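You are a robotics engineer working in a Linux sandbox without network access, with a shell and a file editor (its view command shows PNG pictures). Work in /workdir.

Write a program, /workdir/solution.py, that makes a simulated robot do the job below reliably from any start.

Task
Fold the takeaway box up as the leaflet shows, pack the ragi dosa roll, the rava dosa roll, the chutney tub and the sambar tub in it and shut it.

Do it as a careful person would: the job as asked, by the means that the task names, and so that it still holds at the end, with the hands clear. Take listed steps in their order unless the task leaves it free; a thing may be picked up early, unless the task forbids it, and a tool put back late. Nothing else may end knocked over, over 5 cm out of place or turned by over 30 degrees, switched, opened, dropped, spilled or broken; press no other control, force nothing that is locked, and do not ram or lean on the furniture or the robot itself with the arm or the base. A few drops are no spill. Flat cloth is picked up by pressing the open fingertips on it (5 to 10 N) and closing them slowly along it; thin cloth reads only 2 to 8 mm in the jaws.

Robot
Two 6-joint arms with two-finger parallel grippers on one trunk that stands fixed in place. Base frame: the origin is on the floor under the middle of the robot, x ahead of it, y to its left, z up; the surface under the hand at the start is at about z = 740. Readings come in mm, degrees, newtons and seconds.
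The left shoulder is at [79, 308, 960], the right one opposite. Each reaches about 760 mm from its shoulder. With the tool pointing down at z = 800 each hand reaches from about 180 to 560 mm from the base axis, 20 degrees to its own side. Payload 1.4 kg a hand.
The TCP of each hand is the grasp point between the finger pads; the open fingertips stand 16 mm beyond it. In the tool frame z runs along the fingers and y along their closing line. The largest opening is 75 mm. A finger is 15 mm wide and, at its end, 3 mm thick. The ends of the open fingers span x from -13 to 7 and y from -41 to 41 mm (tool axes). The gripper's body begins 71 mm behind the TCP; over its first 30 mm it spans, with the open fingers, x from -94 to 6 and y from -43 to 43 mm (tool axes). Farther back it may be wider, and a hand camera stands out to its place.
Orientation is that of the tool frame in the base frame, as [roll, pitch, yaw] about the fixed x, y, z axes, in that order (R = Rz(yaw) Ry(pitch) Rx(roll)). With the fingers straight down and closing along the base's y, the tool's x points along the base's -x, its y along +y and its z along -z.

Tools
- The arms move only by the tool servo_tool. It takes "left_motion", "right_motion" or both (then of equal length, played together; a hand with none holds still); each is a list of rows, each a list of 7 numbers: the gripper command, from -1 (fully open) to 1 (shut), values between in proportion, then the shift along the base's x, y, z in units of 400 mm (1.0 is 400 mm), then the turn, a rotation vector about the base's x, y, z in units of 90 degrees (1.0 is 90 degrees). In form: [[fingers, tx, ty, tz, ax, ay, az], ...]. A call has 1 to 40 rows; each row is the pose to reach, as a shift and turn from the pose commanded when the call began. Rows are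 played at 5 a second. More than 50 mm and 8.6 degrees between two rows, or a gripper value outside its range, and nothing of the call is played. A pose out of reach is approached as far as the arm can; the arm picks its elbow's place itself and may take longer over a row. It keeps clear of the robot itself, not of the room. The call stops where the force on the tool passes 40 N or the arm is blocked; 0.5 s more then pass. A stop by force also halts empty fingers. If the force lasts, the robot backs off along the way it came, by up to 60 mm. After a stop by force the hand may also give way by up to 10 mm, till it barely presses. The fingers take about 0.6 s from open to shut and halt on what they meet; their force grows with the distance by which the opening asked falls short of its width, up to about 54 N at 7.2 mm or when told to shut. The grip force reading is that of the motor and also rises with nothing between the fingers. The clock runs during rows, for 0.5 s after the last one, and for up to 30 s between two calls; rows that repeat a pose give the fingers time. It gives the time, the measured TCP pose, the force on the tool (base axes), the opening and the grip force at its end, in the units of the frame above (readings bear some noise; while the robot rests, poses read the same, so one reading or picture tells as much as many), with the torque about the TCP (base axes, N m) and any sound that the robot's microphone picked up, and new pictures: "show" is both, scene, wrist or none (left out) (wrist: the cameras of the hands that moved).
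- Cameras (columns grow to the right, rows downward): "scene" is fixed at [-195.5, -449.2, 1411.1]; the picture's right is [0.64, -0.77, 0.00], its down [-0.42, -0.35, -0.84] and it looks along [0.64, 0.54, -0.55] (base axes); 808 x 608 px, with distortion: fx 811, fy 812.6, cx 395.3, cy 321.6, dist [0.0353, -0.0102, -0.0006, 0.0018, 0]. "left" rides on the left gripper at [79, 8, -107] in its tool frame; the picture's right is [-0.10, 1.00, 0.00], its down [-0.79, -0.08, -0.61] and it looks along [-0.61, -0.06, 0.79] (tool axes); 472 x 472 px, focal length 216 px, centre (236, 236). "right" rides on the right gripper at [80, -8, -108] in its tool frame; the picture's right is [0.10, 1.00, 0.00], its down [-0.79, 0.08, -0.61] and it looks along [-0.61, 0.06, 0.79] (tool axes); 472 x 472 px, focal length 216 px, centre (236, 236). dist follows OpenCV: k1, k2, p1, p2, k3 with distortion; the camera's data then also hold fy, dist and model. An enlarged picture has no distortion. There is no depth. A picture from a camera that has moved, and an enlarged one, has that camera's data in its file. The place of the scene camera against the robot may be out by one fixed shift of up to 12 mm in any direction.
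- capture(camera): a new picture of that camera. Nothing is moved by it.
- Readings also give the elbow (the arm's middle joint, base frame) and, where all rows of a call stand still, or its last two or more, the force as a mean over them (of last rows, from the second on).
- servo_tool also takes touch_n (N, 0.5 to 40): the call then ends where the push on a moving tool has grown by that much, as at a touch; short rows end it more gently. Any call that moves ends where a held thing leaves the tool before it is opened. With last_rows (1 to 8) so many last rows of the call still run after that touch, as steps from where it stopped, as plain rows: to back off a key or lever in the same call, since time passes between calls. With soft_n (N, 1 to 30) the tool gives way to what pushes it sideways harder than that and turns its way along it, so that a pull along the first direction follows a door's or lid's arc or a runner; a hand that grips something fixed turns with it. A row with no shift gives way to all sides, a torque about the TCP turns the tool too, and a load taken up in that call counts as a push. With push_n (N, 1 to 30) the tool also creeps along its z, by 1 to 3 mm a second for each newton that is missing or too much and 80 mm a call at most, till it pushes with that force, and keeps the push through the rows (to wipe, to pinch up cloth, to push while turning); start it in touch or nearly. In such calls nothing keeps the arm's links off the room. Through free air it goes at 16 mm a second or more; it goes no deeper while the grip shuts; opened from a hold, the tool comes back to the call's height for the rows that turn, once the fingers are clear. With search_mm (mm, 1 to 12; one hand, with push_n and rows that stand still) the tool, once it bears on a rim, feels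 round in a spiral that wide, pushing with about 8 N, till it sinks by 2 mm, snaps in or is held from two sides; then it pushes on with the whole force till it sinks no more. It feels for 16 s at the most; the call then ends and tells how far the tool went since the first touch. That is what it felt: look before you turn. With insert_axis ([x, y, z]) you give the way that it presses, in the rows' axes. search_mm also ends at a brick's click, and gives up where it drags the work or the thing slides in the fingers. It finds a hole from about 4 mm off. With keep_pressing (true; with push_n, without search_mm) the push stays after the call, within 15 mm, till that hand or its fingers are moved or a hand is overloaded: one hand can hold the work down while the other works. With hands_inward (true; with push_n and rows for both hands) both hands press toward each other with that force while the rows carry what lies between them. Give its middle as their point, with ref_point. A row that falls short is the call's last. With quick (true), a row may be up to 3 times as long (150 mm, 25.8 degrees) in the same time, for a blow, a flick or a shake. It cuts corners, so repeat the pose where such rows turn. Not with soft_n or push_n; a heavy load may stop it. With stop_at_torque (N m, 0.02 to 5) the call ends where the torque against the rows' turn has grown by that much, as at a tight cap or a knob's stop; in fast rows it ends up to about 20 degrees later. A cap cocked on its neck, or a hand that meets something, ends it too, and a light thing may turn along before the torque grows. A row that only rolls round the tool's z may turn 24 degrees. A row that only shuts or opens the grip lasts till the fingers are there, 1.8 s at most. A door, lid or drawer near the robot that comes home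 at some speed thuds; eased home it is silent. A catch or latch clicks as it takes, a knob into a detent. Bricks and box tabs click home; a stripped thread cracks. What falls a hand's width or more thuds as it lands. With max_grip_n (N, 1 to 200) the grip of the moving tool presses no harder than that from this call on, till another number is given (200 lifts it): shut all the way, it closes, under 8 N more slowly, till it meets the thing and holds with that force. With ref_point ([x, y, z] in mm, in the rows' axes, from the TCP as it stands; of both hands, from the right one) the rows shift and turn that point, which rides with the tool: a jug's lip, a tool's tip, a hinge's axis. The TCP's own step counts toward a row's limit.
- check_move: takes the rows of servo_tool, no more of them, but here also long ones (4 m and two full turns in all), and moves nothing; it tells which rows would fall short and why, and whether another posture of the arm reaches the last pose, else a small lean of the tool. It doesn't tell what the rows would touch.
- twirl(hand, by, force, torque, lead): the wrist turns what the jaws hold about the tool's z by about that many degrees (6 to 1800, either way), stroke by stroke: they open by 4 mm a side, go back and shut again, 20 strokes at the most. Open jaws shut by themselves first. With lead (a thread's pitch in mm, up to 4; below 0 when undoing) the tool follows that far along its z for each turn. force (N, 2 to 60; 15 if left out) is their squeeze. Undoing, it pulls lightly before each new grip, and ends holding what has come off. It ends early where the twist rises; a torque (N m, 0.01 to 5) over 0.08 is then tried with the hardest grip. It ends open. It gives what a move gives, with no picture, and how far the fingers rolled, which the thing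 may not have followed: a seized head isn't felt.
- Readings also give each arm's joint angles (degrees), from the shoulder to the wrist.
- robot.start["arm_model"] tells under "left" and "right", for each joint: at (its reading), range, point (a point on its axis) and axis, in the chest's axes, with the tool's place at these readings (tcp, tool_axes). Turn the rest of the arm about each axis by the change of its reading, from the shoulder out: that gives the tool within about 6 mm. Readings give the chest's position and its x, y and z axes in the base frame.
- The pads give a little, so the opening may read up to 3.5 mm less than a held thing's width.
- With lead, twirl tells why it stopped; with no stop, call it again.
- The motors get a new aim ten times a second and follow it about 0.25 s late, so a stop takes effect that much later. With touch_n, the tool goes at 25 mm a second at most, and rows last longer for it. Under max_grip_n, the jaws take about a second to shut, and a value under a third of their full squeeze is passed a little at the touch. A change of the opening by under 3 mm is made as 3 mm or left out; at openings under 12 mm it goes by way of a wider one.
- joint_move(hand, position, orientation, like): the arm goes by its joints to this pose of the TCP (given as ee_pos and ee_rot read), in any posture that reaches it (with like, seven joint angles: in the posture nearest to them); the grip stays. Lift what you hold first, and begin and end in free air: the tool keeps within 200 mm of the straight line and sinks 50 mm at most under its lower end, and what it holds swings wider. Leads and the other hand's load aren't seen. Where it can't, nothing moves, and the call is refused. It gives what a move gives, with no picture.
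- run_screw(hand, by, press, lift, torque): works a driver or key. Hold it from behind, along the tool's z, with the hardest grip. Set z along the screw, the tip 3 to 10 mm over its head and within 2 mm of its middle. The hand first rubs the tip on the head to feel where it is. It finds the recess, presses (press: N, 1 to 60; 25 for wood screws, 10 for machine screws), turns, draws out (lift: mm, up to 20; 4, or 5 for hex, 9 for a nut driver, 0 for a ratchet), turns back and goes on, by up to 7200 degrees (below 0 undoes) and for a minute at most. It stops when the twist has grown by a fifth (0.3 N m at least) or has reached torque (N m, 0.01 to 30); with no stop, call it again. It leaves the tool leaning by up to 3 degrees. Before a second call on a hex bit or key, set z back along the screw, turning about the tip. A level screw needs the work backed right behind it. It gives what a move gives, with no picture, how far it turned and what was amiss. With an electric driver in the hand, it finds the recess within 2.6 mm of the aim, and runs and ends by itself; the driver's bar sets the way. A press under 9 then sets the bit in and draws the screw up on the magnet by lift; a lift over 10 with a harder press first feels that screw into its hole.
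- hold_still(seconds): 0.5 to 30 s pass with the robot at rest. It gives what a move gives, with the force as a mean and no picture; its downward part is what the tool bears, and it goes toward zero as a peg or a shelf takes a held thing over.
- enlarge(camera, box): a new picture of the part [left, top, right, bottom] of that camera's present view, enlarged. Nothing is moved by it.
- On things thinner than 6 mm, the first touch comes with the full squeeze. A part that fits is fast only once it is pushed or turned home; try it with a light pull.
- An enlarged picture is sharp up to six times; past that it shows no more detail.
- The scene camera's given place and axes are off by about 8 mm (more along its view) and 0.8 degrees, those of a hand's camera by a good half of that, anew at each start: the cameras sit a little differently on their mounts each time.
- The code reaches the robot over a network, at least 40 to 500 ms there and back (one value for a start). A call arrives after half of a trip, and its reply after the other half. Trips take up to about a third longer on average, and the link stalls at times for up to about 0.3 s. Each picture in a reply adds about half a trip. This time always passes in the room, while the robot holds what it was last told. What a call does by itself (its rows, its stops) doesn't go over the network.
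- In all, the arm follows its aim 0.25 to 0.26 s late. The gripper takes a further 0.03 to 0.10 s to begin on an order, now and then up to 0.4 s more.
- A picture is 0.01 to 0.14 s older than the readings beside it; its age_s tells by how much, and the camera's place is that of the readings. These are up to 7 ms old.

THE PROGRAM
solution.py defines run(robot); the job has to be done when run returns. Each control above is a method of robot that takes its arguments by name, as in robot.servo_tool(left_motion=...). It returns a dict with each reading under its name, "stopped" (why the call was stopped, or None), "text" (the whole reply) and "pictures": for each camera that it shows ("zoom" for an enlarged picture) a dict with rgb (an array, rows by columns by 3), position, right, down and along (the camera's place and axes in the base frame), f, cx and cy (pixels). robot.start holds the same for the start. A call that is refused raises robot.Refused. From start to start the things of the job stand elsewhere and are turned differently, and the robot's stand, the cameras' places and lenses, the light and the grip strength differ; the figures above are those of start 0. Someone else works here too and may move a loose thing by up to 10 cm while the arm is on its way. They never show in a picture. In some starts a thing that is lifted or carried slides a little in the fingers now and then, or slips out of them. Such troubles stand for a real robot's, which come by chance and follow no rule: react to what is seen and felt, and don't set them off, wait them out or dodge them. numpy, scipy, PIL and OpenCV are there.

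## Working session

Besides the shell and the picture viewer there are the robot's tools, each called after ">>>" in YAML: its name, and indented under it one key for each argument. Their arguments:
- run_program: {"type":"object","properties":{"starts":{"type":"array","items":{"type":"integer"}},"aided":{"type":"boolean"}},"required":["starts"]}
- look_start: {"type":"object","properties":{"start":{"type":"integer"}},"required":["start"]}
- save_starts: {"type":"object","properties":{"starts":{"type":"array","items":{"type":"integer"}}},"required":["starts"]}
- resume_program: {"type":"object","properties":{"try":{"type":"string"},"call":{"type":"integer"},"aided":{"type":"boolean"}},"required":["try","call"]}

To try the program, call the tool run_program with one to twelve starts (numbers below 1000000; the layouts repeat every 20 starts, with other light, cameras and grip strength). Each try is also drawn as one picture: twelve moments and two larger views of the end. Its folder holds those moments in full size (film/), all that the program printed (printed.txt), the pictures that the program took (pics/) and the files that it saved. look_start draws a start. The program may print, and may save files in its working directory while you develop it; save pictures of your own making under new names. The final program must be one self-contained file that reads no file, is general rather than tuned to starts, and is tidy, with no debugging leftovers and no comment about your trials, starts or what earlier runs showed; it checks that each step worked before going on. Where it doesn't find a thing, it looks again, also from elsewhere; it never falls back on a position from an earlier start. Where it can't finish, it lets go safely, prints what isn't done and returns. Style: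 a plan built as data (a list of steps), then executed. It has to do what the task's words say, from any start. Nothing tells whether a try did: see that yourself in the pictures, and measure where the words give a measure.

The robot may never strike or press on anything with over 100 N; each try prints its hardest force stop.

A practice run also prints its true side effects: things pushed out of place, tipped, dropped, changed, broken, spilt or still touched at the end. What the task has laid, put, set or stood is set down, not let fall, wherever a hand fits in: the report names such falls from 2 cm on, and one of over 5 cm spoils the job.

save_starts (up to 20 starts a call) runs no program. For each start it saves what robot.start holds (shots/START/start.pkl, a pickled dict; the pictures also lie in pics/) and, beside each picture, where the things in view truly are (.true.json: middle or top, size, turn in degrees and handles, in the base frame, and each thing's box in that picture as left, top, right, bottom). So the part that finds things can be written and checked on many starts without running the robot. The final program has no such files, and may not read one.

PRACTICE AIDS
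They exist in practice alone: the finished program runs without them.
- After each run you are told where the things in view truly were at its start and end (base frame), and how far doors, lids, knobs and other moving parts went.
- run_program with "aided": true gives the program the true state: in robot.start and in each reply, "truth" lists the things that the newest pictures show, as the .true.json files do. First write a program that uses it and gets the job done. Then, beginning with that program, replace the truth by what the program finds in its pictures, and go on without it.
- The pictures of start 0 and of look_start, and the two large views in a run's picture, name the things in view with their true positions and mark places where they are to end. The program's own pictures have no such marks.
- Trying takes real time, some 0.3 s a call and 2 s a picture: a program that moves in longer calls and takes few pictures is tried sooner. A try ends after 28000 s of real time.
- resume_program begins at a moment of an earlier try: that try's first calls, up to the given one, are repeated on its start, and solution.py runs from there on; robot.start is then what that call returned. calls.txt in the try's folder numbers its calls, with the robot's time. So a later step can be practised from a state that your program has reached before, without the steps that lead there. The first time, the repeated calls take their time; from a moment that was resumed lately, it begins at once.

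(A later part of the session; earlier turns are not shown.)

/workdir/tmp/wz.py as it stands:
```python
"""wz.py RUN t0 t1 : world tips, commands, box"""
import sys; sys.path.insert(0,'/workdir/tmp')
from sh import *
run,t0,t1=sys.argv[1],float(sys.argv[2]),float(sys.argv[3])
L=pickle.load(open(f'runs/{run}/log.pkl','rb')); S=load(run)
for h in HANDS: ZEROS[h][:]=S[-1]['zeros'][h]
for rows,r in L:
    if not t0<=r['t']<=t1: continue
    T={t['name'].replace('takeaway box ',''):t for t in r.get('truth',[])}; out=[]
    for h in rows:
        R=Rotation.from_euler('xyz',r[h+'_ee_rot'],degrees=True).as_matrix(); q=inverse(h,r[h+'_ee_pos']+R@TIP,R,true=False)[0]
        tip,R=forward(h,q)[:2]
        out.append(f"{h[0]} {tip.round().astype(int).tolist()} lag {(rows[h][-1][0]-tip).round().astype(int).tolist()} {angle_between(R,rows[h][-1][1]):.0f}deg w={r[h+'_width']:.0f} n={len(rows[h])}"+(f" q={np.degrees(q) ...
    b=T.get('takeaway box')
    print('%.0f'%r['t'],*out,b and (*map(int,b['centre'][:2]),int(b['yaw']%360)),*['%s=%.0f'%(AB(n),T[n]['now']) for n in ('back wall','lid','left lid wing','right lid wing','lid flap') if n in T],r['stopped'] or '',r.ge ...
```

```bash
cd /workdir && sed -n 1,409p s/d_eyes.py | head -260
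```

```text
# ------------------------------------------------------------------ seeing

TABLE = 740.0
CAMERA = np.array([79.5, 0, -123.5])  # from the fingertips, in the tool's axes
FINGERTIPS = np.array([[5.5, -39, -2.5], [5.5, 39, -2.5]])  # where that camera sees the open fingers end
HAND_ERROR = np.array([0.7, 0.7, 0.7, 3, 3, 3])  # turn and shift that the joints' zeros leave unexplained
CARD_COLOUR = np.array([0.145, 0.255, np.log(180)])
ZERO_ERROR = np.radians([0.7, 0.8, 1, 2.5, 2.5, 4])
COLOURS = {"table": (0.6, 0.1, 0.25, 0.22), "green": (-0.5, 0.8, 0.35, 0.5), "orange": (0.56, 0.95, 0.22, 0.58),
           "golden": (0.31, 0.62, 0.17, 0.22), "brown": (0.235, 0.235, 0.065, 0.09), "steel": (0.05, 0.11, 0.09, 0.1)}


def ramp(value, low, high):
    return np.clip((value - low) / (high - low), 0, 1)


def edge_table():
    """Points along the panels' edges, and the half planes that bound each panel."""
    points, fences = [], np.zeros((len(NAMES), 6, 3))
    for index, (parent, crease, away, outline) in enumerate(PANELS.values()):
        outline = np.array(outline, float)
        for k, (a, b) in enumerate(zip(outline, np.roll(outline, -1, axis=0))):
            out = unit((b - a)[::-1] * [1, -1])
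            out *= np.sign(out @ (a - outline.mean(axis=0)))
            fences[index, k] = *out, out @ a
            if parent is None or abs((a - crease) @ away) + abs((b - crease) @ away) > 1:
                count = int(norm(b - a) / 8)
                points += [(index, *(a + (b - a) * (i + 0.5) / count), *unit(b - a)) for i in range(count)]
    points = np.array(points)
    return points[:, 0].astype(int), points[:, 1:3], points[:, 3:], fences


EDGE_PANEL, EDGE_POINT, EDGE_WAY, FENCES = edge_table()
CORNERS = np.array([(outline + outline[-1:] * 2)[:6] for _, _, _, outline in PANELS.values()])
HANGS_ON = np.eye(len(NAMES), dtype=bool)
for child, parent in enumerate(PARENTS):
    HANGS_ON[child] |= HANGS_ON[parent]


def sample(image, pixels):
    pixels = np.asarray(pixels, np.float32) - 0.5
    return cv2.remap(image, pixels.reshape(len(pixels), -1, 2), None, cv2.INTER_LINEAR).reshape(pixels.shape[:-1])


def colours(picture):
    """For each pixel, as logarithms: red over green, green over blue, and brightness."""
    rgb = picture["rgb"].astype(np.float32)
    if picture.get("dist") is not None:
        lens = np.array([[picture["f"], 0, picture["cx"]], [0, picture.get("fy", picture["f"]), picture["cy"]], [0, 0, 1]])
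        rgb = cv2.undistort(rgb, lens, np.array(picture["dist"], float))
    light = np.log(cv2.GaussianBlur(rgb, (0, 0), 0.8) + 4)
    return np.dstack([light[..., :2] - light[..., 1:], light.max(axis=-1)])


def tint_of(pictures):
    """A camera's colour cast: first guessed from the grey gripper, then told by the card."""
    pixels = np.array([colours(picture) for picture in pictures])
    card = np.median(pixels[:, 330:460, 190:290], axis=(0, 1, 2)) + CARD_COLOUR
    pixels = pixels[:, :240:2, ::2]
    for _ in range(4):
        near = pixels[(norm((pixels - card)[..., :2]) < 0.08) & (pixels[..., 2] > np.log(100))]
        card = np.median(near, axis=0) if len(near) > 500 else np.r_[card[:2], CARD_COLOUR[2]]
    return card - CARD_COLOUR


class View:
    """A picture from a hand's camera, sorted by colour, with the place from which it was taken."""

    def __init__(self, picture, hand, q, other_arm, tint, mount):
        self.f, self.centre = picture["f"], np.array([picture["cx"], picture["cy"]], float)
        tip, R = forward(hand, q, true=False)[:2]
        self.hand, self.q, self.mount, self.error = hand, q, mount, np.zeros(6)
        self.offset, self.facing = (picture["position"] - tip) @ R, [picture[k] for k in ("right", "down", "along")] @ R
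        self.shift(0)

        red, yellow, bright = np.moveaxis(colours(picture) - tint, -1, 0).astype(np.float32, order="C")
        shade = ramp(bright, np.log(150), np.log(100))
        self.red, self.yellow = red, yellow
        self.card = ramp(yellow - 0.09 * shade, 0.15, 0.22) * ramp(red - 0.3 * yellow, 0.42, 0.2) * ramp(red, -0.08, 0.06)
        boxed = cv2.morphologyEx(self.card + self.like("green") + self.like("orange"), cv2.MORPH_CLOSE, np.ones((27, 27)))
        self.verdict = self.card - (1 - self.card) * np.maximum(boxed < 0.5, self.like("table"))
        self.slopes = [cv2.Sobel(bright, -1, dx, 1 - dx) / 8 for dx in (1, 0)]

        self.dark = (np.hypot(red, yellow - 0.03) < 0.19) & (bright < np.log(105))
        self.hidden = cv2.morphologyEx(self.dark.astype(np.uint8), cv2.MORPH_OPEN, np.ones((3, 3)))
        self.hide(other_arm, RADII + 6)

    def hide(self, centres, radii):
        """Leave out what these balls cover."""
        for pixel, depth, radius in zip(*self.project(centres), np.resize(radii, len(centres))):
            if depth > radius:
                cv2.circle(self.hidden, pixel.astype(int).tolist(), int(radius * self.f / depth), 1, -1)
        self.clear = 1 - cv2.dilate(self.hidden, np.ones((7, 7))).astype(np.float32)
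        self.votes = cv2.resize(self.verdict * (1 - self.hidden), None, fx=0.25, fy=0.25, interpolation=cv2.INTER_AREA)

    def shift(self, change):
        """Correct the hand's pose: a turn about its fingertips (degrees) and a shift."""
        self.error = self.error + change
        tip, R, self.joint_points, self.joint_axes = forward(self.hand, self.q)
        self.tip, self.R = tip + self.error[3:], Rotation.from_rotvec(self.error[:3], degrees=True).as_matrix() @ R
        self.eye, self.axes = self.tip + self.R @ (self.offset + self.mount), self.facing @ self.R.T

    def like(self, colour):
        red, yellow, red_spread, yellow_spread = COLOURS[colour]
        return ramp(np.hypot((self.red - red) / red_spread, (self.yellow - yellow) / yellow_spread), 1.3, 0.7)

    def project(self, points):
        seen = (points - self.eye) @ self.axes.T
        return self.centre + self.f * seen[..., :2] / np.maximum(seen[..., 2:], 1), seen[..., 2]

    def rays(self, pixels):
        return (pixels - self.centre) / self.f @ self.axes[:2] + self.axes[2]

    def mount_error(self):
        """How far the camera sits from its given place, told by where the open fingertips show."""
        lines, sums = [], []
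        for fingertip in self.tip + FINGERTIPS @ self.R.T:
            left, top = self.project(fingertip)[0].astype(int) - 26
            rows, columns = np.nonzero(self.hidden[top:top + 52, left:left + 52])
            if not len(rows) or rows.min() < 2:
                return np.full(3, np.nan)
            top += rows.min() - 2
            rows, columns = np.nonzero(self.dark[top:top + 20, left:left + 52])
            end = [left + columns[rows <= rows.min() + 1].mean() + 0.5, top + rows.min()]
            ray = unit(self.rays(np.array(end)))
            lines.append(np.eye(3) - np.outer(ray, ray))
            sums.append(lines[-1] @ (fingertip - self.eye))
        return self.mount + np.linalg.solve(sum(lines), sum(sums)) @ self.R

    def cast(self, shifts, axes, pixels):
        """Which panel each pixel shows (-1 for none), and at what depth."""
        eye = np.einsum("pk,pkj->pj", self.eye - shifts, axes)[:, None]
        rays = self.rays(pixels) @ axes
        depth = -eye[..., 2] / (rays[..., 2] + 1e-9)
        flat = eye[..., :2] + times(depth, rays[..., :2])
        inside = (flat @ np.swapaxes(FENCES[..., :2], 1, 2) <= FENCES[:, None, :, 2] + 1).all(axis=-1)
        depth = np.where(inside & (depth > 0), depth, 1e6)
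        return np.where(depth.min(axis=0) < 1e6, depth.argmin(axis=0), -1), depth.min(axis=0)

    def edges(self, shifts, axes):
        """The box's edges that should show: panel, point, pixel, direction across, and whether it is an outline."""
        points = shifts[EDGE_PANEL] + np.einsum("nij,nj->ni", axes[EDGE_PANEL, :, :2], EDGE_POINT)
        pixels, depth = self.project(points)
        keep = (depth > 30) & (np.abs(pixels - self.centre) < self.centre - 4).all(axis=1)
        keep &= sample(self.clear, pixels) > 0.5
        panel, points, pixels, depth = EDGE_PANEL[keep], points[keep], pixels[keep], depth[keep]
        ways = np.einsum("nij,nj->ni", axes[panel, :, :2], EDGE_WAY[keep])
        across = unit((self.project(points + ways)[0] - pixels + 1e-9)[:, ::-1] * [1, -1])
        shown, reach = self.cast(shifts, axes, np.concatenate([pixels, pixels + 3 * across, pixels - 3 * across]))
        _, ahead, behind = shown.reshape(3, -1)
        outline = (ahead < 0) != (behind < 0)
        tilt = np.abs(dot(axes[ahead, :, 2], axes[behind, :, 2]))
        step = np.maximum(*(np.abs(dot(points - shifts[beside], axes[beside, :, 2])) for beside in (ahead, behind)))
        keep = (reach[:len(depth)] > depth - 4) & (outline | (tilt < cos(30)) | (step > 5))
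        across *= np.where(behind < 0, -1, 1)[:, None]
        faces = axes[panel, :, 2] * CARD / 2
        points = points + times(outline * np.sign(dot(self.project(points + faces)[0] - pixels, across)), faces)
        return panel[keep], points[keep], self.project(points[keep])[0], across[keep], outline[keep]

    def contrast(self, pixels, across, outline, reach):
        """How much each edge shows at each whole offset within reach."""
        if not len(pixels):
            return np.zeros((0, 2 * reach + 1))
        line = pixels[:, None] + np.arange(-reach - 3, reach + 4)[:, None] * across[:, None]
        slope = np.abs(sum(sample(image, line) * across[:, k:k + 1] for k, image in enumerate(self.slopes)))
        crease = np.tanh(cv2.filter2D(slope, -1, np.array([[1, 2, 3, 2, 1]]) / 9) / 0.05)
        card = sample(self.card, line)
        rim = cv2.filter2D(card, -1, np.array([[1, 2, 3, 0, -3, -2, -1]]) / 6)
        inner = crease * cv2.filter2D(card, -1, np.ones((1, 7)) / 7)
        return (np.where(outline[:, None], rim, inner) * sample(self.clear, line))[:, 3:-3]

    def support(self, shifts, axes):
        """How well each of the box's edges shows just where it should, and which of them are outlines."""
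        _, _, pixels, across, outline = self.edges(shifts, axes)
        return (self.contrast(pixels, across, outline, 2) * [0.8, 1, 1, 1, 0.8]).max(axis=1), outline

    def cover(self, shifts, axes):
        """The votes within the box's silhouette: 1 for card, -1 for something else, 0 where the robot is."""
        mask = np.zeros(self.votes.shape, np.uint8)
        pixels, depth = self.project(shifts[:, None] + CORNERS @ np.swapaxes(axes[..., :2], 1, 2))
        for outline in (pixels.clip(-8000, 8000) * 4 - 8).astype(np.int32)[depth.min(axis=1) > 5]:
            cv2.fillConvexPoly(mask, outline, 1, shift=4)
        return self.votes[mask > 0]


def refine(box, views, reaches, slack, drift=40.0, learn=False):
    """Move the box, its creases and the cameras till the model's edges lie on those in the pictures.

    slack: how far each crease may be off; drift: how far the box may be; learn: find the joints' zeros too.
    """
    start = np.r_[box.origin[:2], box.yaw, [box.angles[name] for name in NAMES]]
    spreads = np.r_[drift, drift, drift / 2.5, [slack.get(name, 0.7) for name in NAMES],
                    np.tile(ZERO_ERROR, 2), np.tile(HAND_ERROR, len(views))]
    now, zeros = start.copy(), len(start)
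    for reach in reaches:
        shifts, axes = box.frames()
        hinges, lines = shifts + np.einsum("pij,pj->pi", axes, CREASES), np.einsum("pij,pj->pi", axes, CREASE_LINES)
        lines[0] = 0
        normal = np.diag(spreads ** -2)
        pull = -np.concatenate([now - start, *ZEROS.values()] + [view.error for view in views]) / spreads ** 2
        for k, view in enumerate(views):
            panel, points, pixels, across, outline = view.edges(shifts, axes)
            contrast = view.contrast(pixels, across, outline, reach)
            offsets = np.arange(-reach, reach + 1)
            peak = np.argmax(contrast * (1 - 0.5 * np.abs(offsets) / reach), axis=1)
            near = np.maximum(contrast - 0.5 * contrast.max(axis=1, initial=0)[:, None], 0)
            near *= np.abs(offsets - offsets[peak, None]) <= 2
            miss = near @ offsets / (near.sum(axis=1) + 1e-6)
            weight = ramp(contrast[np.arange(len(peak)), peak], 0.25, 0.7) * np.where(outline, 1, 0.4 * (reach < 9))
            weight /= (1 + (3 * miss / reach) ** 2) * (2 + reach / 3) ** 2
            sideways = across @ view.axes[:2] - times(dot(across, pixels - view.centre) / view.f, view.axes[2])
            gain = times(view.f / view.project(points)[1], sideways)

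            def swing(pivots, directions):
                return dot(np.cross(points[:, None] - pivots, gain[:, None]), directions)

            J = np.zeros((len(panel), len(spreads)))
            J[:, :3] = np.c_[gain[:, :2], np.radians(swing(box.origin, UP))]
            J[:, 3:zeros] = np.radians(swing(hinges, lines)) * HANGS_ON[panel]
            J[:, zeros + 6 * HANDS.index(view.hand):][:, :6] = -swing(view.joint_points, view.joint_axes) * learn
            J[:, zeros + 12 + 6 * k:][:, :6] = -np.c_[np.radians(swing(view.tip, np.eye(3))), gain]
            normal += J.T @ times(weight, J)
            pull += J.T @ (weight * miss)
        change = np.linalg.solve(normal, pull)
        now += change[:zeros]
        parts = change[zeros:].reshape(-1, 6)
        for hand, part in zip(HANDS, parts):
            ZEROS[hand] += part * learn
        for view, part in zip(views, parts[2:]):
            view.shift(part)
        box = Box(*now[:3], box.origin[2], dict(zip(NAMES, now[3:])))
    return box


def calibrate(box, views):
    """Fit the box and the joints' zeros, afresh, to pictures from many postures."""
    for zeros in ZEROS.values():
        zeros[:] = 0
    for view in views:
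        view.shift(-view.error)
    return refine(box, views, (24, 16, 16, 12, 12, 8, 8, 5, 4, 3, 3), {}, learn=True)


def overlap(box, views):
    return sum(view.cover(*box.frames()).sum() for view in views)


def likeness(box, views):
    return overlap(box, views) + sum(3 * np.sum(view.support(*box.frames())[0] - 0.35) for view in views)


def fits(box, view):
    """How well a picture bears the box out, from 0 to 1; a picture that shows none of it says nothing against it."""
    votes, (support, outline) = view.cover(*box.frames()), view.support(*box.frames())
    return min((votes.sum() + 40) / (np.abs(votes).sum() + 40), (support[outline].sum() + 8) / (outline.sum() + 8))


def slide(box, views):
```

```bash
cd /workdir && sed -n 260,409p s/d_eyes.py; python3 tmp/wz.py 072_start8 1020 1062 q | cut -c1-220; echo; python3 tmp/wz.py 072_start15 920 958 q | cut -c1-220
```

```text
def slide(box, views):
    """Shift and turn the box, in ever smaller steps, till it covers the most card."""
    for step in np.repeat((48, 24, 12, 6), 3):
        moves = np.array(list(itertools.product((0, -step, step), repeat=3))) * [1, 1, 0.25]
        box = max((box.moved(*box.place + move) for move in moves), key=lambda box: overlap(box, views))
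    return box


FRONT_CREASES = {"front wall": range(0, 91, 10), "wall top": (0, 30, 55, 75, 90), "inner wall": (0, 30, 50, 70, 90)}
BACK_CREASES = {"back wall": range(0, 91, 6), "lid": range(-10, 96, 5)}
LID_CREASES = [{"back wall": range(30, 93, 5), "lid": range(20, 97, 4)}] + [
    {name: range(10, 111, 5)} for name in ("left lid wing", "right lid wing", "lid flap")]
ALL_CREASES = [BACK_CREASES, FRONT_CREASES] + [
    {name: range(-80, 161, 5)} for name in NAMES[1:] if name not in {**BACK_CREASES, **FRONT_CREASES}]


def scan(box, views, loose):
    """Try the loose creases at all their angles. loose: groups of {crease: angles} that are tried together."""
    for group in loose:
        options = [box] + [box.folded(dict(zip(group, angles))) for angles in itertools.product(*group.values())]
        options[1:] = sorted(options[1:], key=lambda box: -overlap(box, views))[:60]
        box = options[np.argmax([likeness(option, views) + 6 * (option is box) for option in options])]
    return box


def find_again(guesses, views, loose):
    """The box as the pictures show it, from guesses of its place and its creases, the likeliest first."""
    slack = {**dict.fromkeys(NAMES, 2.0), **{name: 10.0 for group in loose for name in group}}
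    found = []
    for guess, sliding in [(guesses[0], False)] + [(guess, True) for guess in guesses]:
        for view in views:
            view.shift(-view.error)
        box = scan(slide(guess, views) if sliding else guess, views, loose)
        box = scan(refine(slide(box, views) if sliding else box, views, (14, 10, 7, 5), slack), views, loose)
        box = refine(box, views, (8, 5, 4, 3), slack)
        found.append((likeness(box, views), box))
        if all(fits(box, view) > 0.8 for view in views):
            break
    return refine(max(found, key=lambda pair: pair[0])[1], views, (4, 3, 3), slack)


# The table as seen from above.
GRAIN = 4.0
GRID = np.stack(np.meshgrid(np.arange(60, 960, GRAIN), np.arange(-760, 760, GRAIN), indexing="ij"), axis=-1)


def from_above(views, layer, height):
    """A colour layer of the pictures, laid on a level plane; near pictures count most."""
    points, total, weight = np.dstack([GRID, np.full(GRID.shape[:2], height)]), 0, 1e-3
    for view in views:
        pixels, depth = view.project(points)
        share = sample(view.clear, pixels) * (depth > 0) * (300 / norm(points - view.eye)) ** 4
        total, weight = total + share * sample(layer(view).astype(np.float32), pixels), weight + share
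    return (total / weight).astype(np.float32)


def stencil(reach, shape):
    """A function of a thing's own (u, v), drawn at the grid's grain."""
    line = GRAIN * np.arange(-(reach // GRAIN), reach // GRAIN + 1)
    return shape(*np.meshgrid(line, line, indexing="ij")).astype(np.float32)


def match(pairs, yaws):
    """The (x, y, yaw) at which stencils lie best on their maps, and how well."""
    best = (-np.inf, None)
    for yaw in yaws:
        score = 0
        for layer, shape in pairs:
            spin = cv2.getRotationMatrix2D((len(shape) // 2,) * 2, float(yaw), 1)
            score = score + cv2.filter2D(layer, -1, cv2.warpAffine(shape, spin, shape.shape), borderType=cv2.BORDER_CONSTANT)
        if score.max() > best[0]:
            row, column = np.unravel_index(np.argmax(score), score.shape)
            near = np.s_[max(row - 2, 0):row + 3, max(column - 2, 0):column + 3]
            peak = np.maximum(score[near] - score.max() + 0.1 * abs(score.max()), 1e-9)
            best = (score.max(), np.r_[np.tensordot(peak, GRID[near]) / peak.sum(), yaw])
    return best[1], best[0]


def inside_less_round(inside, round_):
    return inside / inside.sum() - round_ / round_.sum()


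def blank_shape(u, v):
    beyond = np.stack([u, v], axis=-1) @ FENCES[:, None, :, :2].swapaxes(2, 3) - FENCES[:, None, None, :, 2]
    beyond = beyond.max(axis=-1).min(axis=0)
    return inside_less_round(beyond < 3, (beyond >= 3) & (beyond < 30))


def lid_shape(u, v):
    return inside_less_round(np.abs(np.hypot(u, v) - 21) < 6, np.abs(np.hypot(u, v) - 36) < 5)


def band_shape(u, v):
    return inside_less_round((np.abs(u) < 15) & (np.abs(v) < 15), np.abs(np.hypot(u, v) - 30) < 6)


def roll_shape(u, v):
    beyond = np.maximum(np.abs(u) - 16, np.abs(v) - 70)
    return inside_less_round((beyond < -1) & (np.abs(v) > 22), np.abs(beyond - 8) < 5)


def platter_shape(u, v):
    beyond = np.maximum(np.abs(u) - 62, np.abs(v) - 92)
    return inside_less_round(beyond < 0, np.abs(beyond - 12) < 9)


ROLL, TUB, PLATTER = (32, 140, 25), (56, 56, 28), (125, 185, 8)
# name: size, height at which it shows, and the colours that it shows, each with its weight and shape
LOOKS = {
    "ragi dosa roll": (ROLL, 21, [("green", 0.3, band_shape), ("brown", 0.7, roll_shape)]),
    "rava dosa roll": (ROLL, 21, [("green", 0.3, band_shape), ("golden", 0.7, roll_shape)]),
    "chutney tub": (TUB, 28, [("green", 1, lid_shape)]),
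    "sambar tub": (TUB, 28, [("orange", 1, lid_shape)]),
    "platter": (PLATTER, 6, [("table", -0.7, platter_shape), ("steel", 0.6, platter_shape)]),
}


class Thing:
    """A roll, a tub or the platter: where it lies; a roll's length is square to its yaw."""

    def __init__(self, name, x, y, yaw, bottom):
        self.size, self.yaw, self.foot = np.array(LOOKS[name][0], float), yaw, np.array([x, y, bottom])
        local = np.array(list(itertools.product(*(np.linspace(-s / 2, s / 2, int(s / 12) + 2) for s in self.size))))
        if "tub" in name:
            local[:, :2] *= np.minimum(1, self.size[0] / 2 / (norm(local[:, :2]) + 1e-6))[:, None]
        self.points = self.foot + UP * self.size[2] / 2 + local @ turn(UP, yaw).T


def spot(name, views):
    """Where the pictures show a thing, as (x, y, yaw), and how surely."""
    size, height, marks = LOOKS[name]
    pairs = [(weight * from_above(views, lambda view: view.like(colour), TABLE + height), stencil(size[1] * 0.6 + 25, shape))
             for colour, weight, shape in marks]
    pose, score = match(pairs, [0] if size is TUB else range(0, 180, 8))
    return match(pairs, pose[2] + np.arange(-6, 6.1, 1.5)) if size is not TUB else (pose, score)


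def read_table(views, taken):
    """The x of the table's near edge, and points on whatever stands up behind the things that are known."""
    table = from_above(views, lambda view: view.like("table"), TABLE) > 0.4
    table = cv2.morphologyEx(table.astype(np.uint8), cv2.MORPH_OPEN, np.ones((3, 3)))
    labels, stats = cv2.connectedComponentsWithStats(table)[1:3]
    table = table * (stats[labels, cv2.CC_STAT_AREA] > 1500)
    top = cv2.fillConvexPoly(np.zeros_like(table), cv2.convexHull(cv2.findNonZero(table)), 1)
    edge = GRID[np.argmax(top.sum(axis=1) > 0.6 * top.sum(axis=1).max()), 0, 0]
    strange = cv2.erode(top, np.ones((9, 9))) & (1 - table) & (GRID[..., 0] > edge + 250)
    strange = cv2.morphologyEx(strange & (cKDTree(taken[:, :2]).query(GRID)[0] > 14), cv2.MORPH_OPEN, np.ones((9, 9)))
    columns = np.nonzero(strange.any(axis=0))[0][::3]
    foot = np.c_[GRID[np.argmax(strange[:, columns], axis=0), columns], np.full(len(columns), TABLE)]
    return edge, np.vstack([foot + rise * np.array([0.3, 0, 1]) for rise in range(0, 300, 15)])
1021 l [378, 116, 770] lag [0, 1, -1] 1deg w=2 n=4 q=[-26, 40, 97, 43, -3, -35] (390, 19, 278) bw=42 llw=70  
1023 l [364, 91, 771] lag [1, 0, 0] 1deg w=2 n=5 q=[-31, 40, 96, 43, -3, -31] (363, -4, 270) bw=42 llw=70  
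1024 l [364, 92, 770] lag [1, 0, 1] 1deg w=32 n=3 q=[-31, 40, 96, 43, -3, -31] (363, -4, 270) bw=42 llw=70  
1025 l [363, 92, 837] lag [2, 0, -1] 1deg w=32 n=3 q=[-31, 34, 90, 55, -3, -31] (363, -4, 270) bw=42 l=31 llw=70  
1028 l [292, 397, 900] lag [-2, 3, 0] 1deg w=32 n=9 q=[19, 6, 113, 60, -2, 19] (363, -4, 270) llw=70 rlw=82  
1031 r [316, -54, 836] lag [-1, -1, -3] 0deg w=0 n=14 q=[48, 30, 96, 55, -1, -41] (363, -4, 270) bw=42 rlw=82  
1033 r [317, -54, 749] lag [-2, -1, 2] 0deg w=0 n=5 q=[48, 40, 102, 39, -1, -42] (363, -4, 270) bw=42  
1035 r [315, -53, 741] lag [-2, 0, -5] 1deg w=0 n=5 q=[48, 41, 103, 38, -1, -41] (363, -5, 270) bw=42  
1036 r [314, -52, 740] lag [-3, 3, -6] 1deg w=0 n=1 q=[48, 41, 102, 38, -1, -41] (363, -5, 270) bw=42  
1039 l [555, 67, 1013] lag [1, -2, 1] 0deg w=48 n=15 q=[-15, 40, 51, 65, -21, -105] (363, -5, 270) llw=70 lf=-14  
1045 l [439, 43, 990] lag [2, 0, -1] 0deg w=17 n=9 q=[-23, 13, 96, 45, -17, -113] (363, -5, 270) l=41 llw=70 lf=2  
1045 l [439, 43, 990] lag [2, 0, -1] 0deg w=17 n=13 q=[-23, 13, 96, 45, -17, -113] (363, -5, 270) l=41 llw=70 lf=2  
1046 l [439, 43, 990] lag [2, 0, -1] 0deg w=2 n=4 q=[-23, 13, 96, 45, -17, -113] (363, -5, 270) l=42 llw=70 lf=5  
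1052 l [591, 33, 920] lag [6, 12, -4] 3deg w=3 n=22 q=[-21, 45, 117, -69, -8, -90] (398, -11, 265) l=71 llw=69 lf=101  
1052 l [591, 33, 920] lag [6, 12, -4] 3deg w=3 n=1 q=[-21, 45, 117, -69, -8, -90] (398, -11, 265) l=71 llw=69 lf=101  
1055 l [538, 44, 968] lag [1, 0, -1] 0deg w=2 n=9 q=[-22, 17, 112, -6, -8, -103] (384, -5, 269) l=50 llw=69 lf=60  
1056 l [538, 45, 968] lag [1, 0, -1] 0deg w=30 n=4 q=[-22, 17, 112, -6, -8, -103] (384, -5, 269) l=45 llw=69 lf=58  
1058 l [501, 64, 999] lag [-2, 2, -1] 0deg w=30 n=3 q=[-21, 6, 119, -1, -9, -103] (384, -4, 269) bw=12  
1062 l [287, 401, 899] lag [3, -1, 1] 0deg w=30 n=16 q=[20, 6, 114, 60, -2, 21] (384, -5, 269) bw=12  

921 r [425, -115, 984] lag [-3, 0, 1] 0deg w=75 n=11 q=[6, 20, 91, 57, 36, 64] (365, -22, 279) bw=43 l=29 llw=73 rlw=78 lf=-7  
924 r [292, -401, 900] lag [-2, 1, 0] 0deg w=75 n=11 q=[-20, 7, 112, 62, -2, -19] (365, -22, 279) llw=73 rlw=78  
931 r [325, -79, 834] lag [2, -1, 1] 0deg w=0 n=10 q=[40, 22, 107, 54, -17, 101] (365, -22, 279) bw=43 l=29 rlw=78  
932 r [326, -79, 754] lag [2, -1, -1] 0deg w=0 n=5 q=[40, 32, 113, 38, -16, 101] (365, -22, 279) bw=43 l=29 rlw=78  
934 r [323, -81, 744] lag [1, -1, -5] 0deg w=0 n=4 q=[40, 34, 114, 37, -17, 101] (365, -22, 279) bw=43 l=29 rlw=78  
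935 r [322, -81, 744] lag [-5, -4, -6] 1deg w=0 n=2 q=[41, 33, 115, 36, -16, 102] (365, -22, 279) bw=43 l=29 rlw=78  
938 l [544, 72, 1014] lag [0, 1, 0] 0deg w=48 n=14 q=[-27, 42, 40, 68, -9, 58] (365, -22, 279) bw=43 l=29 llw=73 lf=-7  
942 l [439, 32, 989] lag [-1, -1, 0] 0deg w=17 n=13 q=[-38, 20, 80, 49, -3, 48] (365, -22, 279) bw=58 l=43 llw=73 lf=2  
944 l [439, 32, 989] lag [-1, -1, 0] 0deg w=2 n=4 q=[-38, 20, 80, 49, -3, 48] (365, -22, 279) bw=60 l=42 llw=73 lf=8  
949 l [592, 60, 914] lag [0, 0, 0] 1deg w=2 n=22 q=[-35, 45, 115, -65, 20, 88] (365, -23, 279) l=25 llw=73 rlw=78 lf=123  
949 l [592, 60, 914] lag [0, 0, 0] 1deg w=2 n=1 q=[-35, 45, 115, -65, 20, 88] (365, -23, 279) l=25 llw=73 rlw=78 lf=123  
952 l [544, 50, 963] lag [-1, 1, 0] 0deg w=2 n=9 q=[-36, 22, 98, 7, 11, 64] (365, -23, 279) l=28 llw=73 rlw=78 lf=70  
954 l [544, 51, 963] lag [-2, 0, 0] 0deg w=30 n=4 q=[-35, 22, 99, 7, 11, 64] (365, -23, 279) l=28 llw=73 rlw=78 lf=68  
955 l [505, 65, 997] lag [-3, 1, 0] 1deg w=30 n=3 q=[-37, 12, 105, 11, 12, 63] (365, -23, 279) bw=41 l=28 llw=73 lf=68  
```

```bash
cd /workdir && sed -n '/^class Lower/,/^class Nudge/p' s_bak2/f_ops.py; grep -n "lower\|in \|down" runs/071_start5/detail.txt | tail -20 | cut -c1-200; ls runs | sed -n '55,75p' | tr '\n' ' '
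```

```text
class Lower:
    """Lower the lid with both hands holding the wings in, till the wings are between the sides."""
    SLIDE = 30.0  # how far the lid draws the box along
    loose = LID_CREASES

    def __init__(self, cell, box, name):
        self.cell, self.margin = cell, -100.0
        states = self.states(box)
        trees = [cell.tree(state) for state in states]
        sides = {hand: np.sign(box.U[1] * SHOULDER[hand][1]) for hand in HANDS}
        for first in HANDS:
            clamps = [Clamp(hand, sides[hand], states[skip:], trees[skip:]) for skip, hand in enumerate((first, OTHER[first]))]
            margin = min(clamp.margin for clamp in clamps)
            if margin > max(self.margin, 0):
                margin = min(margin, arm_gap(clamps[1].balls[-2], clamps[0].balls[-2]) + 10)
                if margin > self.margin:
                    self.margin, self.clamps = margin, clamps
        if self.margin > 0:
            self.margin = min(self.margin, max(Shut(cell, states[-1], name).margin, 0) + 6)

    def states(self, box):
        inside = box.folded({f"{side} lid wing": 90 for side in SIDES.values()})
        return [box, box.folded({"back wall": 68, "lid": max(box.angles["lid"] + 5, 40)})] + [
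            inside.moved(*(box.origin - slide * self.SLIDE * box.V)[:2], box.yaw).folded({"back wall": a, "lid": b})
            for a, b, slide in ((80, 44, 0.3), (88, 52, 0.7), (90, 67, 1), (88, 58, 1))]

    def run(self):
        cell, arms, (first, second) = self.cell, self.cell.arms, self.clamps
        start, raised, *sinking, end = self.states(cell.box)
        cell.travel(first.hand, *first.clear(start)[1])
        arms.go(first.hand, first.clear(start)[0], first.row(raised, 18), step=15)
        cell.box = raised
        cell.travel(second.hand, *second.clear(raised)[1])
        arms.go(second.hand, second.clear(raised)[0], step=15)
        arms.move({c.hand: [c.row(raised, 0, 0, 3)] for c in self.clamps}, step=10, rest=1)
        for state in sinking:
            arms.move({c.hand: [c.row(state, -2, 0, 4, 1.5)] for c in self.clamps}, step=10, rest=1)
            note(true_angles(), TRUTH.get("takeaway box", {}).get("centre"), state.origin[:2], quiet=True)
        arms.move({c.hand: [c.row(sinking[-1], 8), *c.clear(end)] for c in self.clamps}, step=15)
        cell.box = end


def stances(hand, way, trees):
    """The tool axes with which shut fingers can follow a way, best first, with their margins and balls."""
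    R, lean = fan((15, 28, 40, 52), range(0, 360, 20), range(0, 360, 30))
    balls, margin = body(hand, np.array(way)[None], R[:, None], 0)
    margin = margin.min(axis=1) + 4
    keep = margin >= min(4, margin.max())
    R, lean, balls, margin = R[keep], lean[keep], balls[keep], margin[keep]
    for i, tree in enumerate(trees):
        margin = np.minimum(margin, 3 * clearance(balls[:, i], tree, True) + 14)
    aside = balls[:, -1, -7:, 1].mean(axis=1) * np.sign(SHOULDER[hand][1])
    order = np.argsort(-np.minimum(margin, 22) - 0.05 * aside + 0.1 * lean)
    return R[order], margin[order], balls[order]


class Nudge:
056_start5 057_start5 058_start5 059_start5 060_start5 061_start5 062_start5 063_start5 064_start5 065_start5 066_start5 067_start5 068_start0 068_start10 068_start12 068_start15 068_start8 069_start13 069_start4 069_start5 070_start5 
```

```bash
cd /workdir && sed -n '/^class Clamp/,/^class Lower/p' s_bak2/f_ops.py; tail -12 runs/071_start5/detail.txt | cut -c1-250; cat runs/067_start5/printed.txt | cut -c1-200 | head -40; grep -v "spot\|lane" runs/072_start6/detail.txt | sed -n '/\[65/,$p' | cut -c1-210 | head -60
```

```text
class Clamp:
    """An open hand astride a side edge of the lid: one finger on the lid, the other against the wing."""
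    AXES, _ = fan((20, 30, 40, 50, 60), range(0, 360, 15), range(0, 360, 15))

    def __init__(self, hand, s, states, trees):
        """states: the box on its way; the hand comes to the first and leaves the last."""
        self.hand, self.s, self.margin, best = hand, s, -100.0, -1e9
        for width in (45, 60, 74):
            R, out, down = self.AXES, s * states[0].U, states[-2].frame("lid")[1][:, 2]
            jaws = R[..., 1] * np.sign(R[..., 1] @ out)[:, None]
            depth = width * jaws @ down
            keep = (depth > 18) & (depth < 36) & (width * jaws @ out > 20) & (R[..., 2] @ out < -0.3) & (R[..., 2] @ down > 0.25)
            R, depth, margin, balls = R[keep], depth[keep], 40.0, []
            for state, tree in zip(states, trees):
                swept, room = body(hand, *self.pose(state, R, width, 0, 0), width)
                margin = np.minimum(np.minimum(margin, room), 3 * clearance(swept, tree, True) + 18)
                balls.append(swept)
            for i in (0, -1):
                swept, room = body(hand, *self.pose(states[i], R, width, 32, 24), width)
                margin = np.minimum.reduce([margin, room + 6, 3 * clearance(swept, trees[i]), 2 * (swept[..., 2] - RADII - states[0].origin[2]).min(-1)])
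            score = np.minimum(margin, 25) + 0.5 * np.minimum(depth, 26)
            if len(R) and score.max() > best:
                i = np.argmax(score)
                best, self.margin, self.R, self.width, self.balls = score[i], margin[i], R[i], width, np.array(balls)[:, i]

    def pose(self, state, R, width, gap, above):
        """The hand's pose with one finger so high over the lid and the other so far outside the crease."""
        out, down = self.s * state.U, state.frame("lid")[1][:, 2]
        span = times(width * np.sign(R[..., 1] @ out), R[..., 1])
        rise = CARD / 2 + above + np.maximum(-13 * R[..., 0] @ down, 7 * R[..., 0] @ down)
        return state.on("lid", (self.s * WING_U, LID_V + 125)) + times(gap - span @ out, out) - times(rise, down) + span / 2, R

    def row(self, state, gap, above=0, inward=0, downward=0):
        force = state.frame("lid")[1] @ [-inward * self.s, 0, downward]
        return (*pushing(self.hand, *self.pose(state, self.R, self.width, gap, above), force), self.width)

    def clear(self, state):
        """The two rows that take the hand off the lid."""
        return [self.row(state, 18, 10), self.row(state, 32, 24)]


class Lower:
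[755 t=2035] spot rava [218.4 -34.6 112. ] 0.5
[755 t=2035] spot chut [236.   30.4   0. ] 0.81
[755 t=2035] spot samb [252.5 -22.7   0. ] 0.08
[755 t=2035] survey [210. -39. 293.] [-7.2 -8.7  1.8] [0.72] wt=91(88) bw=42 l=42(38) lf=57 rs=100(89) rlw=85(79) rfe=-9 rbe=85(89) ls=85(89) llw=59(73) lfe=154 lbe=83(87)
[755 t=2035] 2035s l 42 (38)
[755 t=2035] arrange None [209.8 -38.7 292.8] 0.0 None
[761 t=2080] spot ragi [231.4 -84.7 120. ] 0.37
[761 t=2080] spot rava [217.2 -33.4  96. ] 0.59
[761 t=2080] spot chut [237.6  28.1   0. ] 0.83
[761 t=2080] spot samb [178.1   6.3   0. ] 0.77
[761 t=2080] survey [211. -38. 291.] [-5.6 -8.  -0.3] [0.67, 0.71] wt=91(88) bw=41 l=42(37) lf=58 rs=96(89) rlw=85(78) rfe=-9 rbe=85(89) ls=87 llw=60(73) lfe=154 lbe=83(87)
[761 t=2080] 2080s l 41 (37)
-1
nudge left 29
t=1340 [288. -52.] -130 fw=90 wt=86 iw=93 bw=85 l=62 lf=74 rs=91 rlw=90 rfe=88 rbe=88 ls=91 llw=90 lfe=88 lbe=88
25
shut 25 left [-0.11, -0.63, -0.77] [0.04, 0.25, -0.97]
lid bw=90 fw=90 iw=93 llw=89 ls=91 l=72 lf=74 rlw=90 rs=91 wt=86 [288.0, -52.0] [-345.7 -288.8  160.4] [-28.3  16.4  86.2] -0 [-0.8 -0.6 -1.7] []
in bw=90 fw=90 iw=93 llw=89 ls=91 l=74 lf=92 rlw=90 rs=91 wt=86 [288.0, -52.0] [-54.1 -88.   85.4] [-24.8  12.4  83.4] 5 [-1.9 -1.2  1.4] []
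in bw=88 fw=90 iw=93 llw=89 ls=91 l=76 lf=114 rlw=90 rs=91 wt=86 [288.0, -52.0] [-54.1 -77.4  83.9] [-23.7  11.1  83.1] 7 [-2.9 -0.4  1.8] []
in bw=86 fw=90 iw=93 llw=89 ls=91 l=78 lf=114 rlw=90 rs=91 wt=86 [288.0, -52.0] [-55.  -75.3  84.2] [-23.5   9.   84. ] 11 [-3.6  0.2  1.3] []
in bw=86 fw=90 iw=93 llw=89 ls=91 l=80 lf=113 rlw=90 rs=91 wt=86 [288.0, -53.0] [-55.2 -76.3  78.6] [-23.8   6.2  82.2] 11 [-3.7  1.7 -1.8] []
in bw=87 fw=90 iw=93 llw=89 ls=91 l=82 lf=111 rlw=89 rs=91 wt=86 [288.0, -53.0] [-55.5 -77.5  70.6] [-23.9   4.9  77.7] 10 [-3.3  1.2 -1.5] []
in bw=87 fw=90 iw=93 llw=89 ls=91 l=85 lf=107 rlw=89 rs=91 wt=86 [288.0, -53.0] [-56.3 -80.9  66.2] [-23.8   3.5  72.9] 10 [-3.1  3.1 -5.9] []
off bw=88 fw=90 iw=93 llw=88 ls=91 l=91 lf=89 rlw=88 rs=91 wt=86 [288.0, -53.0] [ -51.9 -120.2  117.6] [-21.5   8.5  63.9] 1 [ 1.  -2.4 -0.2] []
home bw=88 fw=90 iw=93 llw=88 ls=91 l=94 lf=85 rlw=88 rs=91 wt=86 [288.0, -53.0] [ -52.  -120.1  117.7] [-21.   10.8  58. ] 1 [ 0.9 -0.7 -3.1] []
home bw=88 fw=90 iw=93 llw=88 ls=91 l=94 lf=86 rlw=88 rs=91 wt=86 [288.0, -53.0] [ -52.  -120.1  117.7] [-21.    9.   57.7] 1 [  1.    0.3 -13.1] []
free bw=88 fw=90 iw=93 llw=88 ls=91 l=94 lf=86 rlw=88 rs=91 wt=86 [288.0, -53.0] [ -52.  -120.   117.9] [-28.9  13.3 127.9] 1 [ 0.3 -1.7  3.7] []
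t=1389 [288. -53.] -130 fw=90 wt=86 iw=93 bw=88 l=94 lf=86 rs=91 rlw=88 rfe=88 rbe=88 ls=91 llw=88 lfe=88 lbe=88
end
[658 t=1307] survey [360.  17. 258.] [ 2.  -4.2 -0. ] [0.81, 0.92] fw=88 wt=88 iw=68(94) bw=42 l=31 lf=70 rs=91 rlw=71 rfe=91 rbe=90 ls=90 llw=81 lfe=92 lbe=87
[658 t=1307] 1307s st -2
[658 t=1307] arrange lid [360.   16.8 258. ] 23 None
[661 t=1314] confirm [361.  24. 258.] [2.9 2.9 0.3] [0.83] [ 0.3 -0.   0.1 -0.1 -0.6  0.4] fw=88 wt=88 iw=68 bw=42 l=31 lf=70(67) rs=91 rlw=71 rfe=91 rbe=90 ls=90 llw=81 lfe=92 lbe=87
[663 t=1318] in bw=51 lbe=87 llw=83 ls=90 l=33 lf=67 rbe=89 rlw=68 rs=89 [358.0, 17.0, 741.0] [-0.2 -0.5  1. ] [-0.1  1.1 -0. ]
[664 t=1320] down bw=68 lbe=88 lfe=90 llw=82 ls=90 l=42 lf=67 rbe=89 rlw=68 rs=89 [358.0, 16.0, 741.0] [-0.4 -1.1  0.7] [-0.4  1.2 -0.5]
[665 t=1322] down bw=79 lbe=89 lfe=90 llw=81 ls=90 l=48 lf=67 rbe=89 rlw=68 rs=89 [357.0, 14.0, 741.0] [-0.1 -0.5  0.9] [-0.2  2.2 -1.4]
[666 t=1324] down bw=79 lbe=89 lfe=90 llw=80 ls=89 l=48 lf=66 rbe=89 rlw=68 rs=89 [321.0, 17.0, 741.0] [-0.2  1.   1.5] [-0.7  3.1 -3.4]
[667 t=1325] down bw=80 lbe=89 lfe=90 llw=80 ls=89 l=48 lf=66 rbe=89 rlw=68 rs=89 [293.0, 26.0, 741.0] [ 0.3 -0.5  0.1] [-1.6 -0.3 -2.8]
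[668 t=1326] down bw=80 lfe=90 llw=78 ls=89 l=48 lf=66 rbe=89 rlw=68 rs=89 wt=85 [286.0, 31.0, 741.0] [0.1 0.4 1. ] [-3.4  8.2 -9.8]
[669 t=1327] down bw=81 lbe=89 lfe=90 llw=78 ls=89 l=48 rbe=89 rlw=68 rs=89 wt=85 [285.0, 32.0, 741.0] [ 0.2 -0.1  0.1] [ -5.2  10.2 -14.3]
[679 t=1349] survey [284.  16. 235.] [ 0.4 -5.8 -0.7] [0.73, 0.81] fw=89 wt=87 iw=67(94) bw=39 l=32 lf=68 rs=92 rlw=71(68) rfe=91 rbe=89 ls=88 llw=78 lfe=92 lbe=87
[685 t=1366] survey [284.  19. 235.] [ 0.2 -2.9 -0.6] [0.72, 0.82, 0.83, 0.88] fw=91 wt=89(85) iw=90(94) bw=38 l=34(31) lf=68 rs=93 rlw=71(68) rfe=97 rbe=87 ls=89 llw=79 lfe=97(90) lbe=85
[691 t=1412] survey [284.  19. 235.] [ 0.  -3.  -0.6] [0.72, 0.79, 0.82, 0.88, 0.81, 0.86] fw=90 wt=85 iw=93 bw=38 l=33 lf=68 rs=93 rlw=71(68) rfe=97 rbe=86(89) ls=89 llw=80 lfe=97(90) lbe=85
[691 t=1412] 1412s l 46 (31)
[691 t=1412] arrange lid [284.   19.  235.4] 24 [375.   0. 262.]
[693 t=1444] confirm [286.  17. 235.] [ 1.9 -5.4 -0.5] [0.69] [ 0.2  0.  -0.  -0.2  0.2 -1.7] fw=90 wt=85 iw=93 bw=38 l=33 lf=68 rs=92(89) rlw=71 rfe=97(90) rbe=86 ls=89 llw=80(77) lfe=97(90) lbe=85
[702 t=1460] confirm [367.   6. 262.] [ 3.1  0.6 -0.4] [0.87] [ 0.1 -0.1 -0.   0.7 -0.5 -1.8] fw=90 wt=85 iw=93 bw=38 l=33 lf=68 rs=92(89) rlw=70 rfe=97 rbe=86(89) ls=89 llw=80(77) lfe=97 lbe=85
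[704 t=1464] in bw=44 lbe=86 llw=92 ls=90 l=32 lf=66 rbe=89 rlw=87 rs=89 [365.0, 6.0, 741.0] [ 0.1 -5.3 -0.2] [ 0.7  5.5 -0.5]
[705 t=1467] down bw=63 lbe=88 lfe=90 llw=92 ls=90 l=42 lf=66 rbe=89 rlw=90 rs=89 [364.0, 7.0, 741.0] [-0.4 -5.   0.2] [0.8 5.1 0.3]
[706 t=1468] down bw=78 lbe=89 lfe=90 llw=92 ls=90 l=44 lf=66 rbe=89 rlw=90 rs=89 [361.0, 8.0, 741.0] [-0.7 -5.1 -0.5] [0.8 4.5 0.6]
[707 t=1470] down lbe=90 lfe=90 llw=93 ls=90 l=48 lf=66 rbe=90 rfe=90 rlw=90 rs=89 [359.0, 8.0, 741.0] [-0.8 -3.4  0.7] [ 0.7  6.3 -1.4]
[708 t=1472] down lfe=90 llw=94 ls=90 l=56 lf=66 rbe=90 rfe=90 rlw=89 rs=89 wt=85 [355.0, 9.0, 741.0] [-0.7 -5.3 -1.2] [ 0.6  6.3 -2.2]
[709 t=1473] down iw=94 lfe=90 llw=95 ls=90 l=65 lf=66 rfe=90 rlw=89 rs=89 wt=85 [352.0, 10.0, 741.0] [-0.8 -4.5 -0.5] [ 0.5  6.5 -3. ]
[710 t=1474] down iw=94 lfe=90 llw=95 ls=90 l=72 lf=66 rfe=90 rlw=89 rs=89 wt=85 [352.0, 11.0, 741.0] [-0.3 -7.8 -3.5] [ 0.3  6.6 -3.4]
[720 t=1495] survey [352.   6. 260.] [-0.2 -5.1 -0.8] [0.82, 0.92] fw=90 wt=85 iw=94 bw=86 l=65 lf=63 rs=93(89) rlw=87 rfe=97(90) rbe=86 ls=91 llw=103(88) lfe=97(90) lbe=84
[720 t=1495] 1495s l 87 (63)
[720 t=1495] arrange lid [351.8   5.9 260.2] 15 None
[720 t=1495] shut 11 left [0.13, -0.22, -0.97] [0.04, 0.25, -0.97]
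[722 t=1501] lid bw=90 iw=94 lbe=90 llw=88 ls=90 l=72 lf=66 rlw=88 rs=89 wt=85 [352.0, 11.0, 741.0] [-0.4  0.8 -2.2] [-0.6  0.3 -1.8]
[725 t=1508] in bw=90 fw=90 iw=94 lfe=90 llw=88 l=75 lf=88 rfe=90 rlw=88 wt=85 [352.0, 10.0, 741.0] [ 2.9 -2.9 -4.6] [-1.7  0.2 -0.7]
[726 t=1509] in bw=88 fw=90 iw=94 lfe=90 llw=88 l=78 lf=87 rfe=90 rlw=88 wt=85 [355.0, 10.0, 741.0] [ 4.6 -4.1 -6.4] [-2.3 -0.  -0. ]
[727 t=1511] in bw=87 fw=90 iw=94 lfe=90 llw=88 l=79 lf=85 rfe=90 rlw=88 wt=85 [355.0, 10.0, 741.0] [  6.9  -6.4 -11.5] [-3.9  2.1 -5.6]
[728 t=1512] in bw=86 fw=89 iw=89 lfe=90 llw=88 l=80 lf=84 rfe=90 rlw=88 wt=90 [355.0, 10.0, 741.0] [  9.2 -11.3 -20.7] [ -5.2   4.1 -11.4]
[729 t=1513] in bw=86 fw=89 iw=89 lfe=90 llw=88 l=80 lf=84 rfe=90 rlw=88 wt=90 [355.0, 10.0, 741.0] [  9.2 -12.  -22.3] [ -5.2   6.2 -17.4]
[730 t=1515] off bw=86 fw=89 iw=88 lfe=90 llw=88 ls=90 l=80 lf=83 rlw=88 wt=91 [355.0, 10.0, 741.0] [ 0.1 -0.3 -0.1] [ -0.9   6.7 -20. ]
[731 t=1516] home bw=86 fw=89 iw=88 lfe=90 llw=88 ls=90 l=80 lf=82 rlw=88 wt=91 [355.0, 11.0, 741.0] [ 0.2 -0.3 -0.3] [ -0.4   8.5 -24.4]
[732 t=1518] free fw=90 iw=88 lfe=90 llw=88 ls=90 l=79 lf=67 rfe=90 rlw=88 wt=91 [355.0, 11.0, 741.0] [ 0.2 -0.4 -0.5] [ 0.2 -0.8  2.6]
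[740 t=1536] survey [355.   8. 259.] [ 0.4 -3.  -0.9] [0.84, 0.94] fw=90 wt=86(91) iw=94 bw=87 l=79 lf=66 rs=92 rlw=107(88) rfe=97(90) rbe=86 ls=91 llw=102(88) lfe=97(90) lbe=84
[740 t=1536] 1536s l 76 (79)
[740 t=1536] arrange lid [355.4   8.  259.1] 18 None
[740 t=1536] shut 14 left [0.08, -0.46, -0.88] [-0.24, 0.09, -0.97]
[748 t=1555] survey [353.   8. 259.] [-2.1 -3.5 -0.9] [0.85, 0.92] fw=92 wt=86(91) iw=94 bw=84 l=82 lf=66 rs=90 rlw=108(88) rfe=97(90) rbe=86 ls=91 llw=108(88) lfe=96(90) lbe=84
[748 t=1555] 1555s l 76 (79)
[748 t=1555] arrange lid [352.9   7.5 259.1] 16 None
[748 t=1555] shut 12 left [0.13, -0.22, -0.97] [0.04, 0.25, -0.97]
[750 t=1562] lid bw=86 iw=88 lbe=89 llw=88 ls=90 l=79 lf=67 rlw=88 rs=89 wt=91 [355.0, 11.0, 741.0] [ 0.3  0.1 -2.3] [-0.2  0.7 -1.5]
[753 t=1568] in bw=86 fw=90 iw=88 lfe=90 llw=88 l=80 lf=84 rfe=90 rlw=88 wt=91 [355.0, 11.0, 741.0] [ 1.8 -0.3  1.1] [-1.1 -0.   0.2]
[754 t=1570] in fw=90 iw=88 lfe=90 llw=88 ls=90 l=80 lf=84 rfe=90 rlw=88 wt=91 [359.0, 10.0, 741.0] [ 2.5 -2.7 -4.1] [-0.7  0.1 -0.2]
[755 t=1571] in fw=90 iw=88 lfe=90 llw=88 ls=90 l=80 lf=84 rfe=90 rlw=88 wt=91 [359.0, 10.0, 741.0] [ 4.  -3.3 -5.4] [-1.9  2.2 -7. ]
[756 t=1572] in fw=89 iw=88 lfe=90 llw=88 ls=90 l=80 lf=84 rfe=90 rlw=88 wt=91 [359.0, 10.0, 741.0] [  5.8  -5.4 -10. ] [ -2.8   4.1 -12.3]
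[757 t=1573] in fw=89 iw=88 lfe=90 llw=88 ls=90 l=80 lf=84 rfe=90 rlw=88 wt=91 [359.0, 10.0, 741.0] [  8.1  -7.1 -12.5] [ -4.2   6.2 -17.7]
[758 t=1575] off bw=86 fw=89 iw=88 lfe=90 llw=88 ls=90 l=80 lf=83 rlw=88 wt=91 [359.0, 10.0, 741.0] [-0.5  1.2  3.4] [ -0.1   6.7 -20.8]
[759 t=1577] home bw=86 fw=89 iw=88 lfe=90 llw=88 ls=90 l=80 lf=82 rlw=88 wt=91 [359.0, 10.0, 741.0] [-0.6  1.3  3.5] [  0.3   8.3 -24.8]
[760 t=1579] free fw=90 iw=88 lfe=90 llw=88 ls=90 l=80 lf=67 rfe=90 rlw=88 wt=91 [359.0, 10.0, 741.0] [-0.5  1.2  3.4] [ 0.6 -0.9  2.7]
[768 t=1596] survey [359.   7. 259.] [-0.4 -3.  -0.3] [0.86, 0.93] fw=92 wt=86(91) iw=94 bw=86 l=81 lf=66 rs=90 rlw=88 rfe=97(90) rbe=86 ls=92 llw=103(88) lfe=96(90) lbe=84
[768 t=1596] 1596s l 76 (80)
[768 t=1596] arrange lid [358.6   7.  258.7] 21 None
[768 t=1596] shut 17 left [0.08, -0.46, -0.88] [-0.24, 0.09, -0.97]
[776 t=1614] survey [356.   8. 259.] [-2.7 -2.3 -0.3] [0.86, 0.92] fw=94(90) wt=86(91) iw=94 bw=84 l=83 lf=67 rs=89 rlw=90 rfe=97(90) rbe=86 ls=92 llw=107(88) lfe=96(90) lbe=84
```

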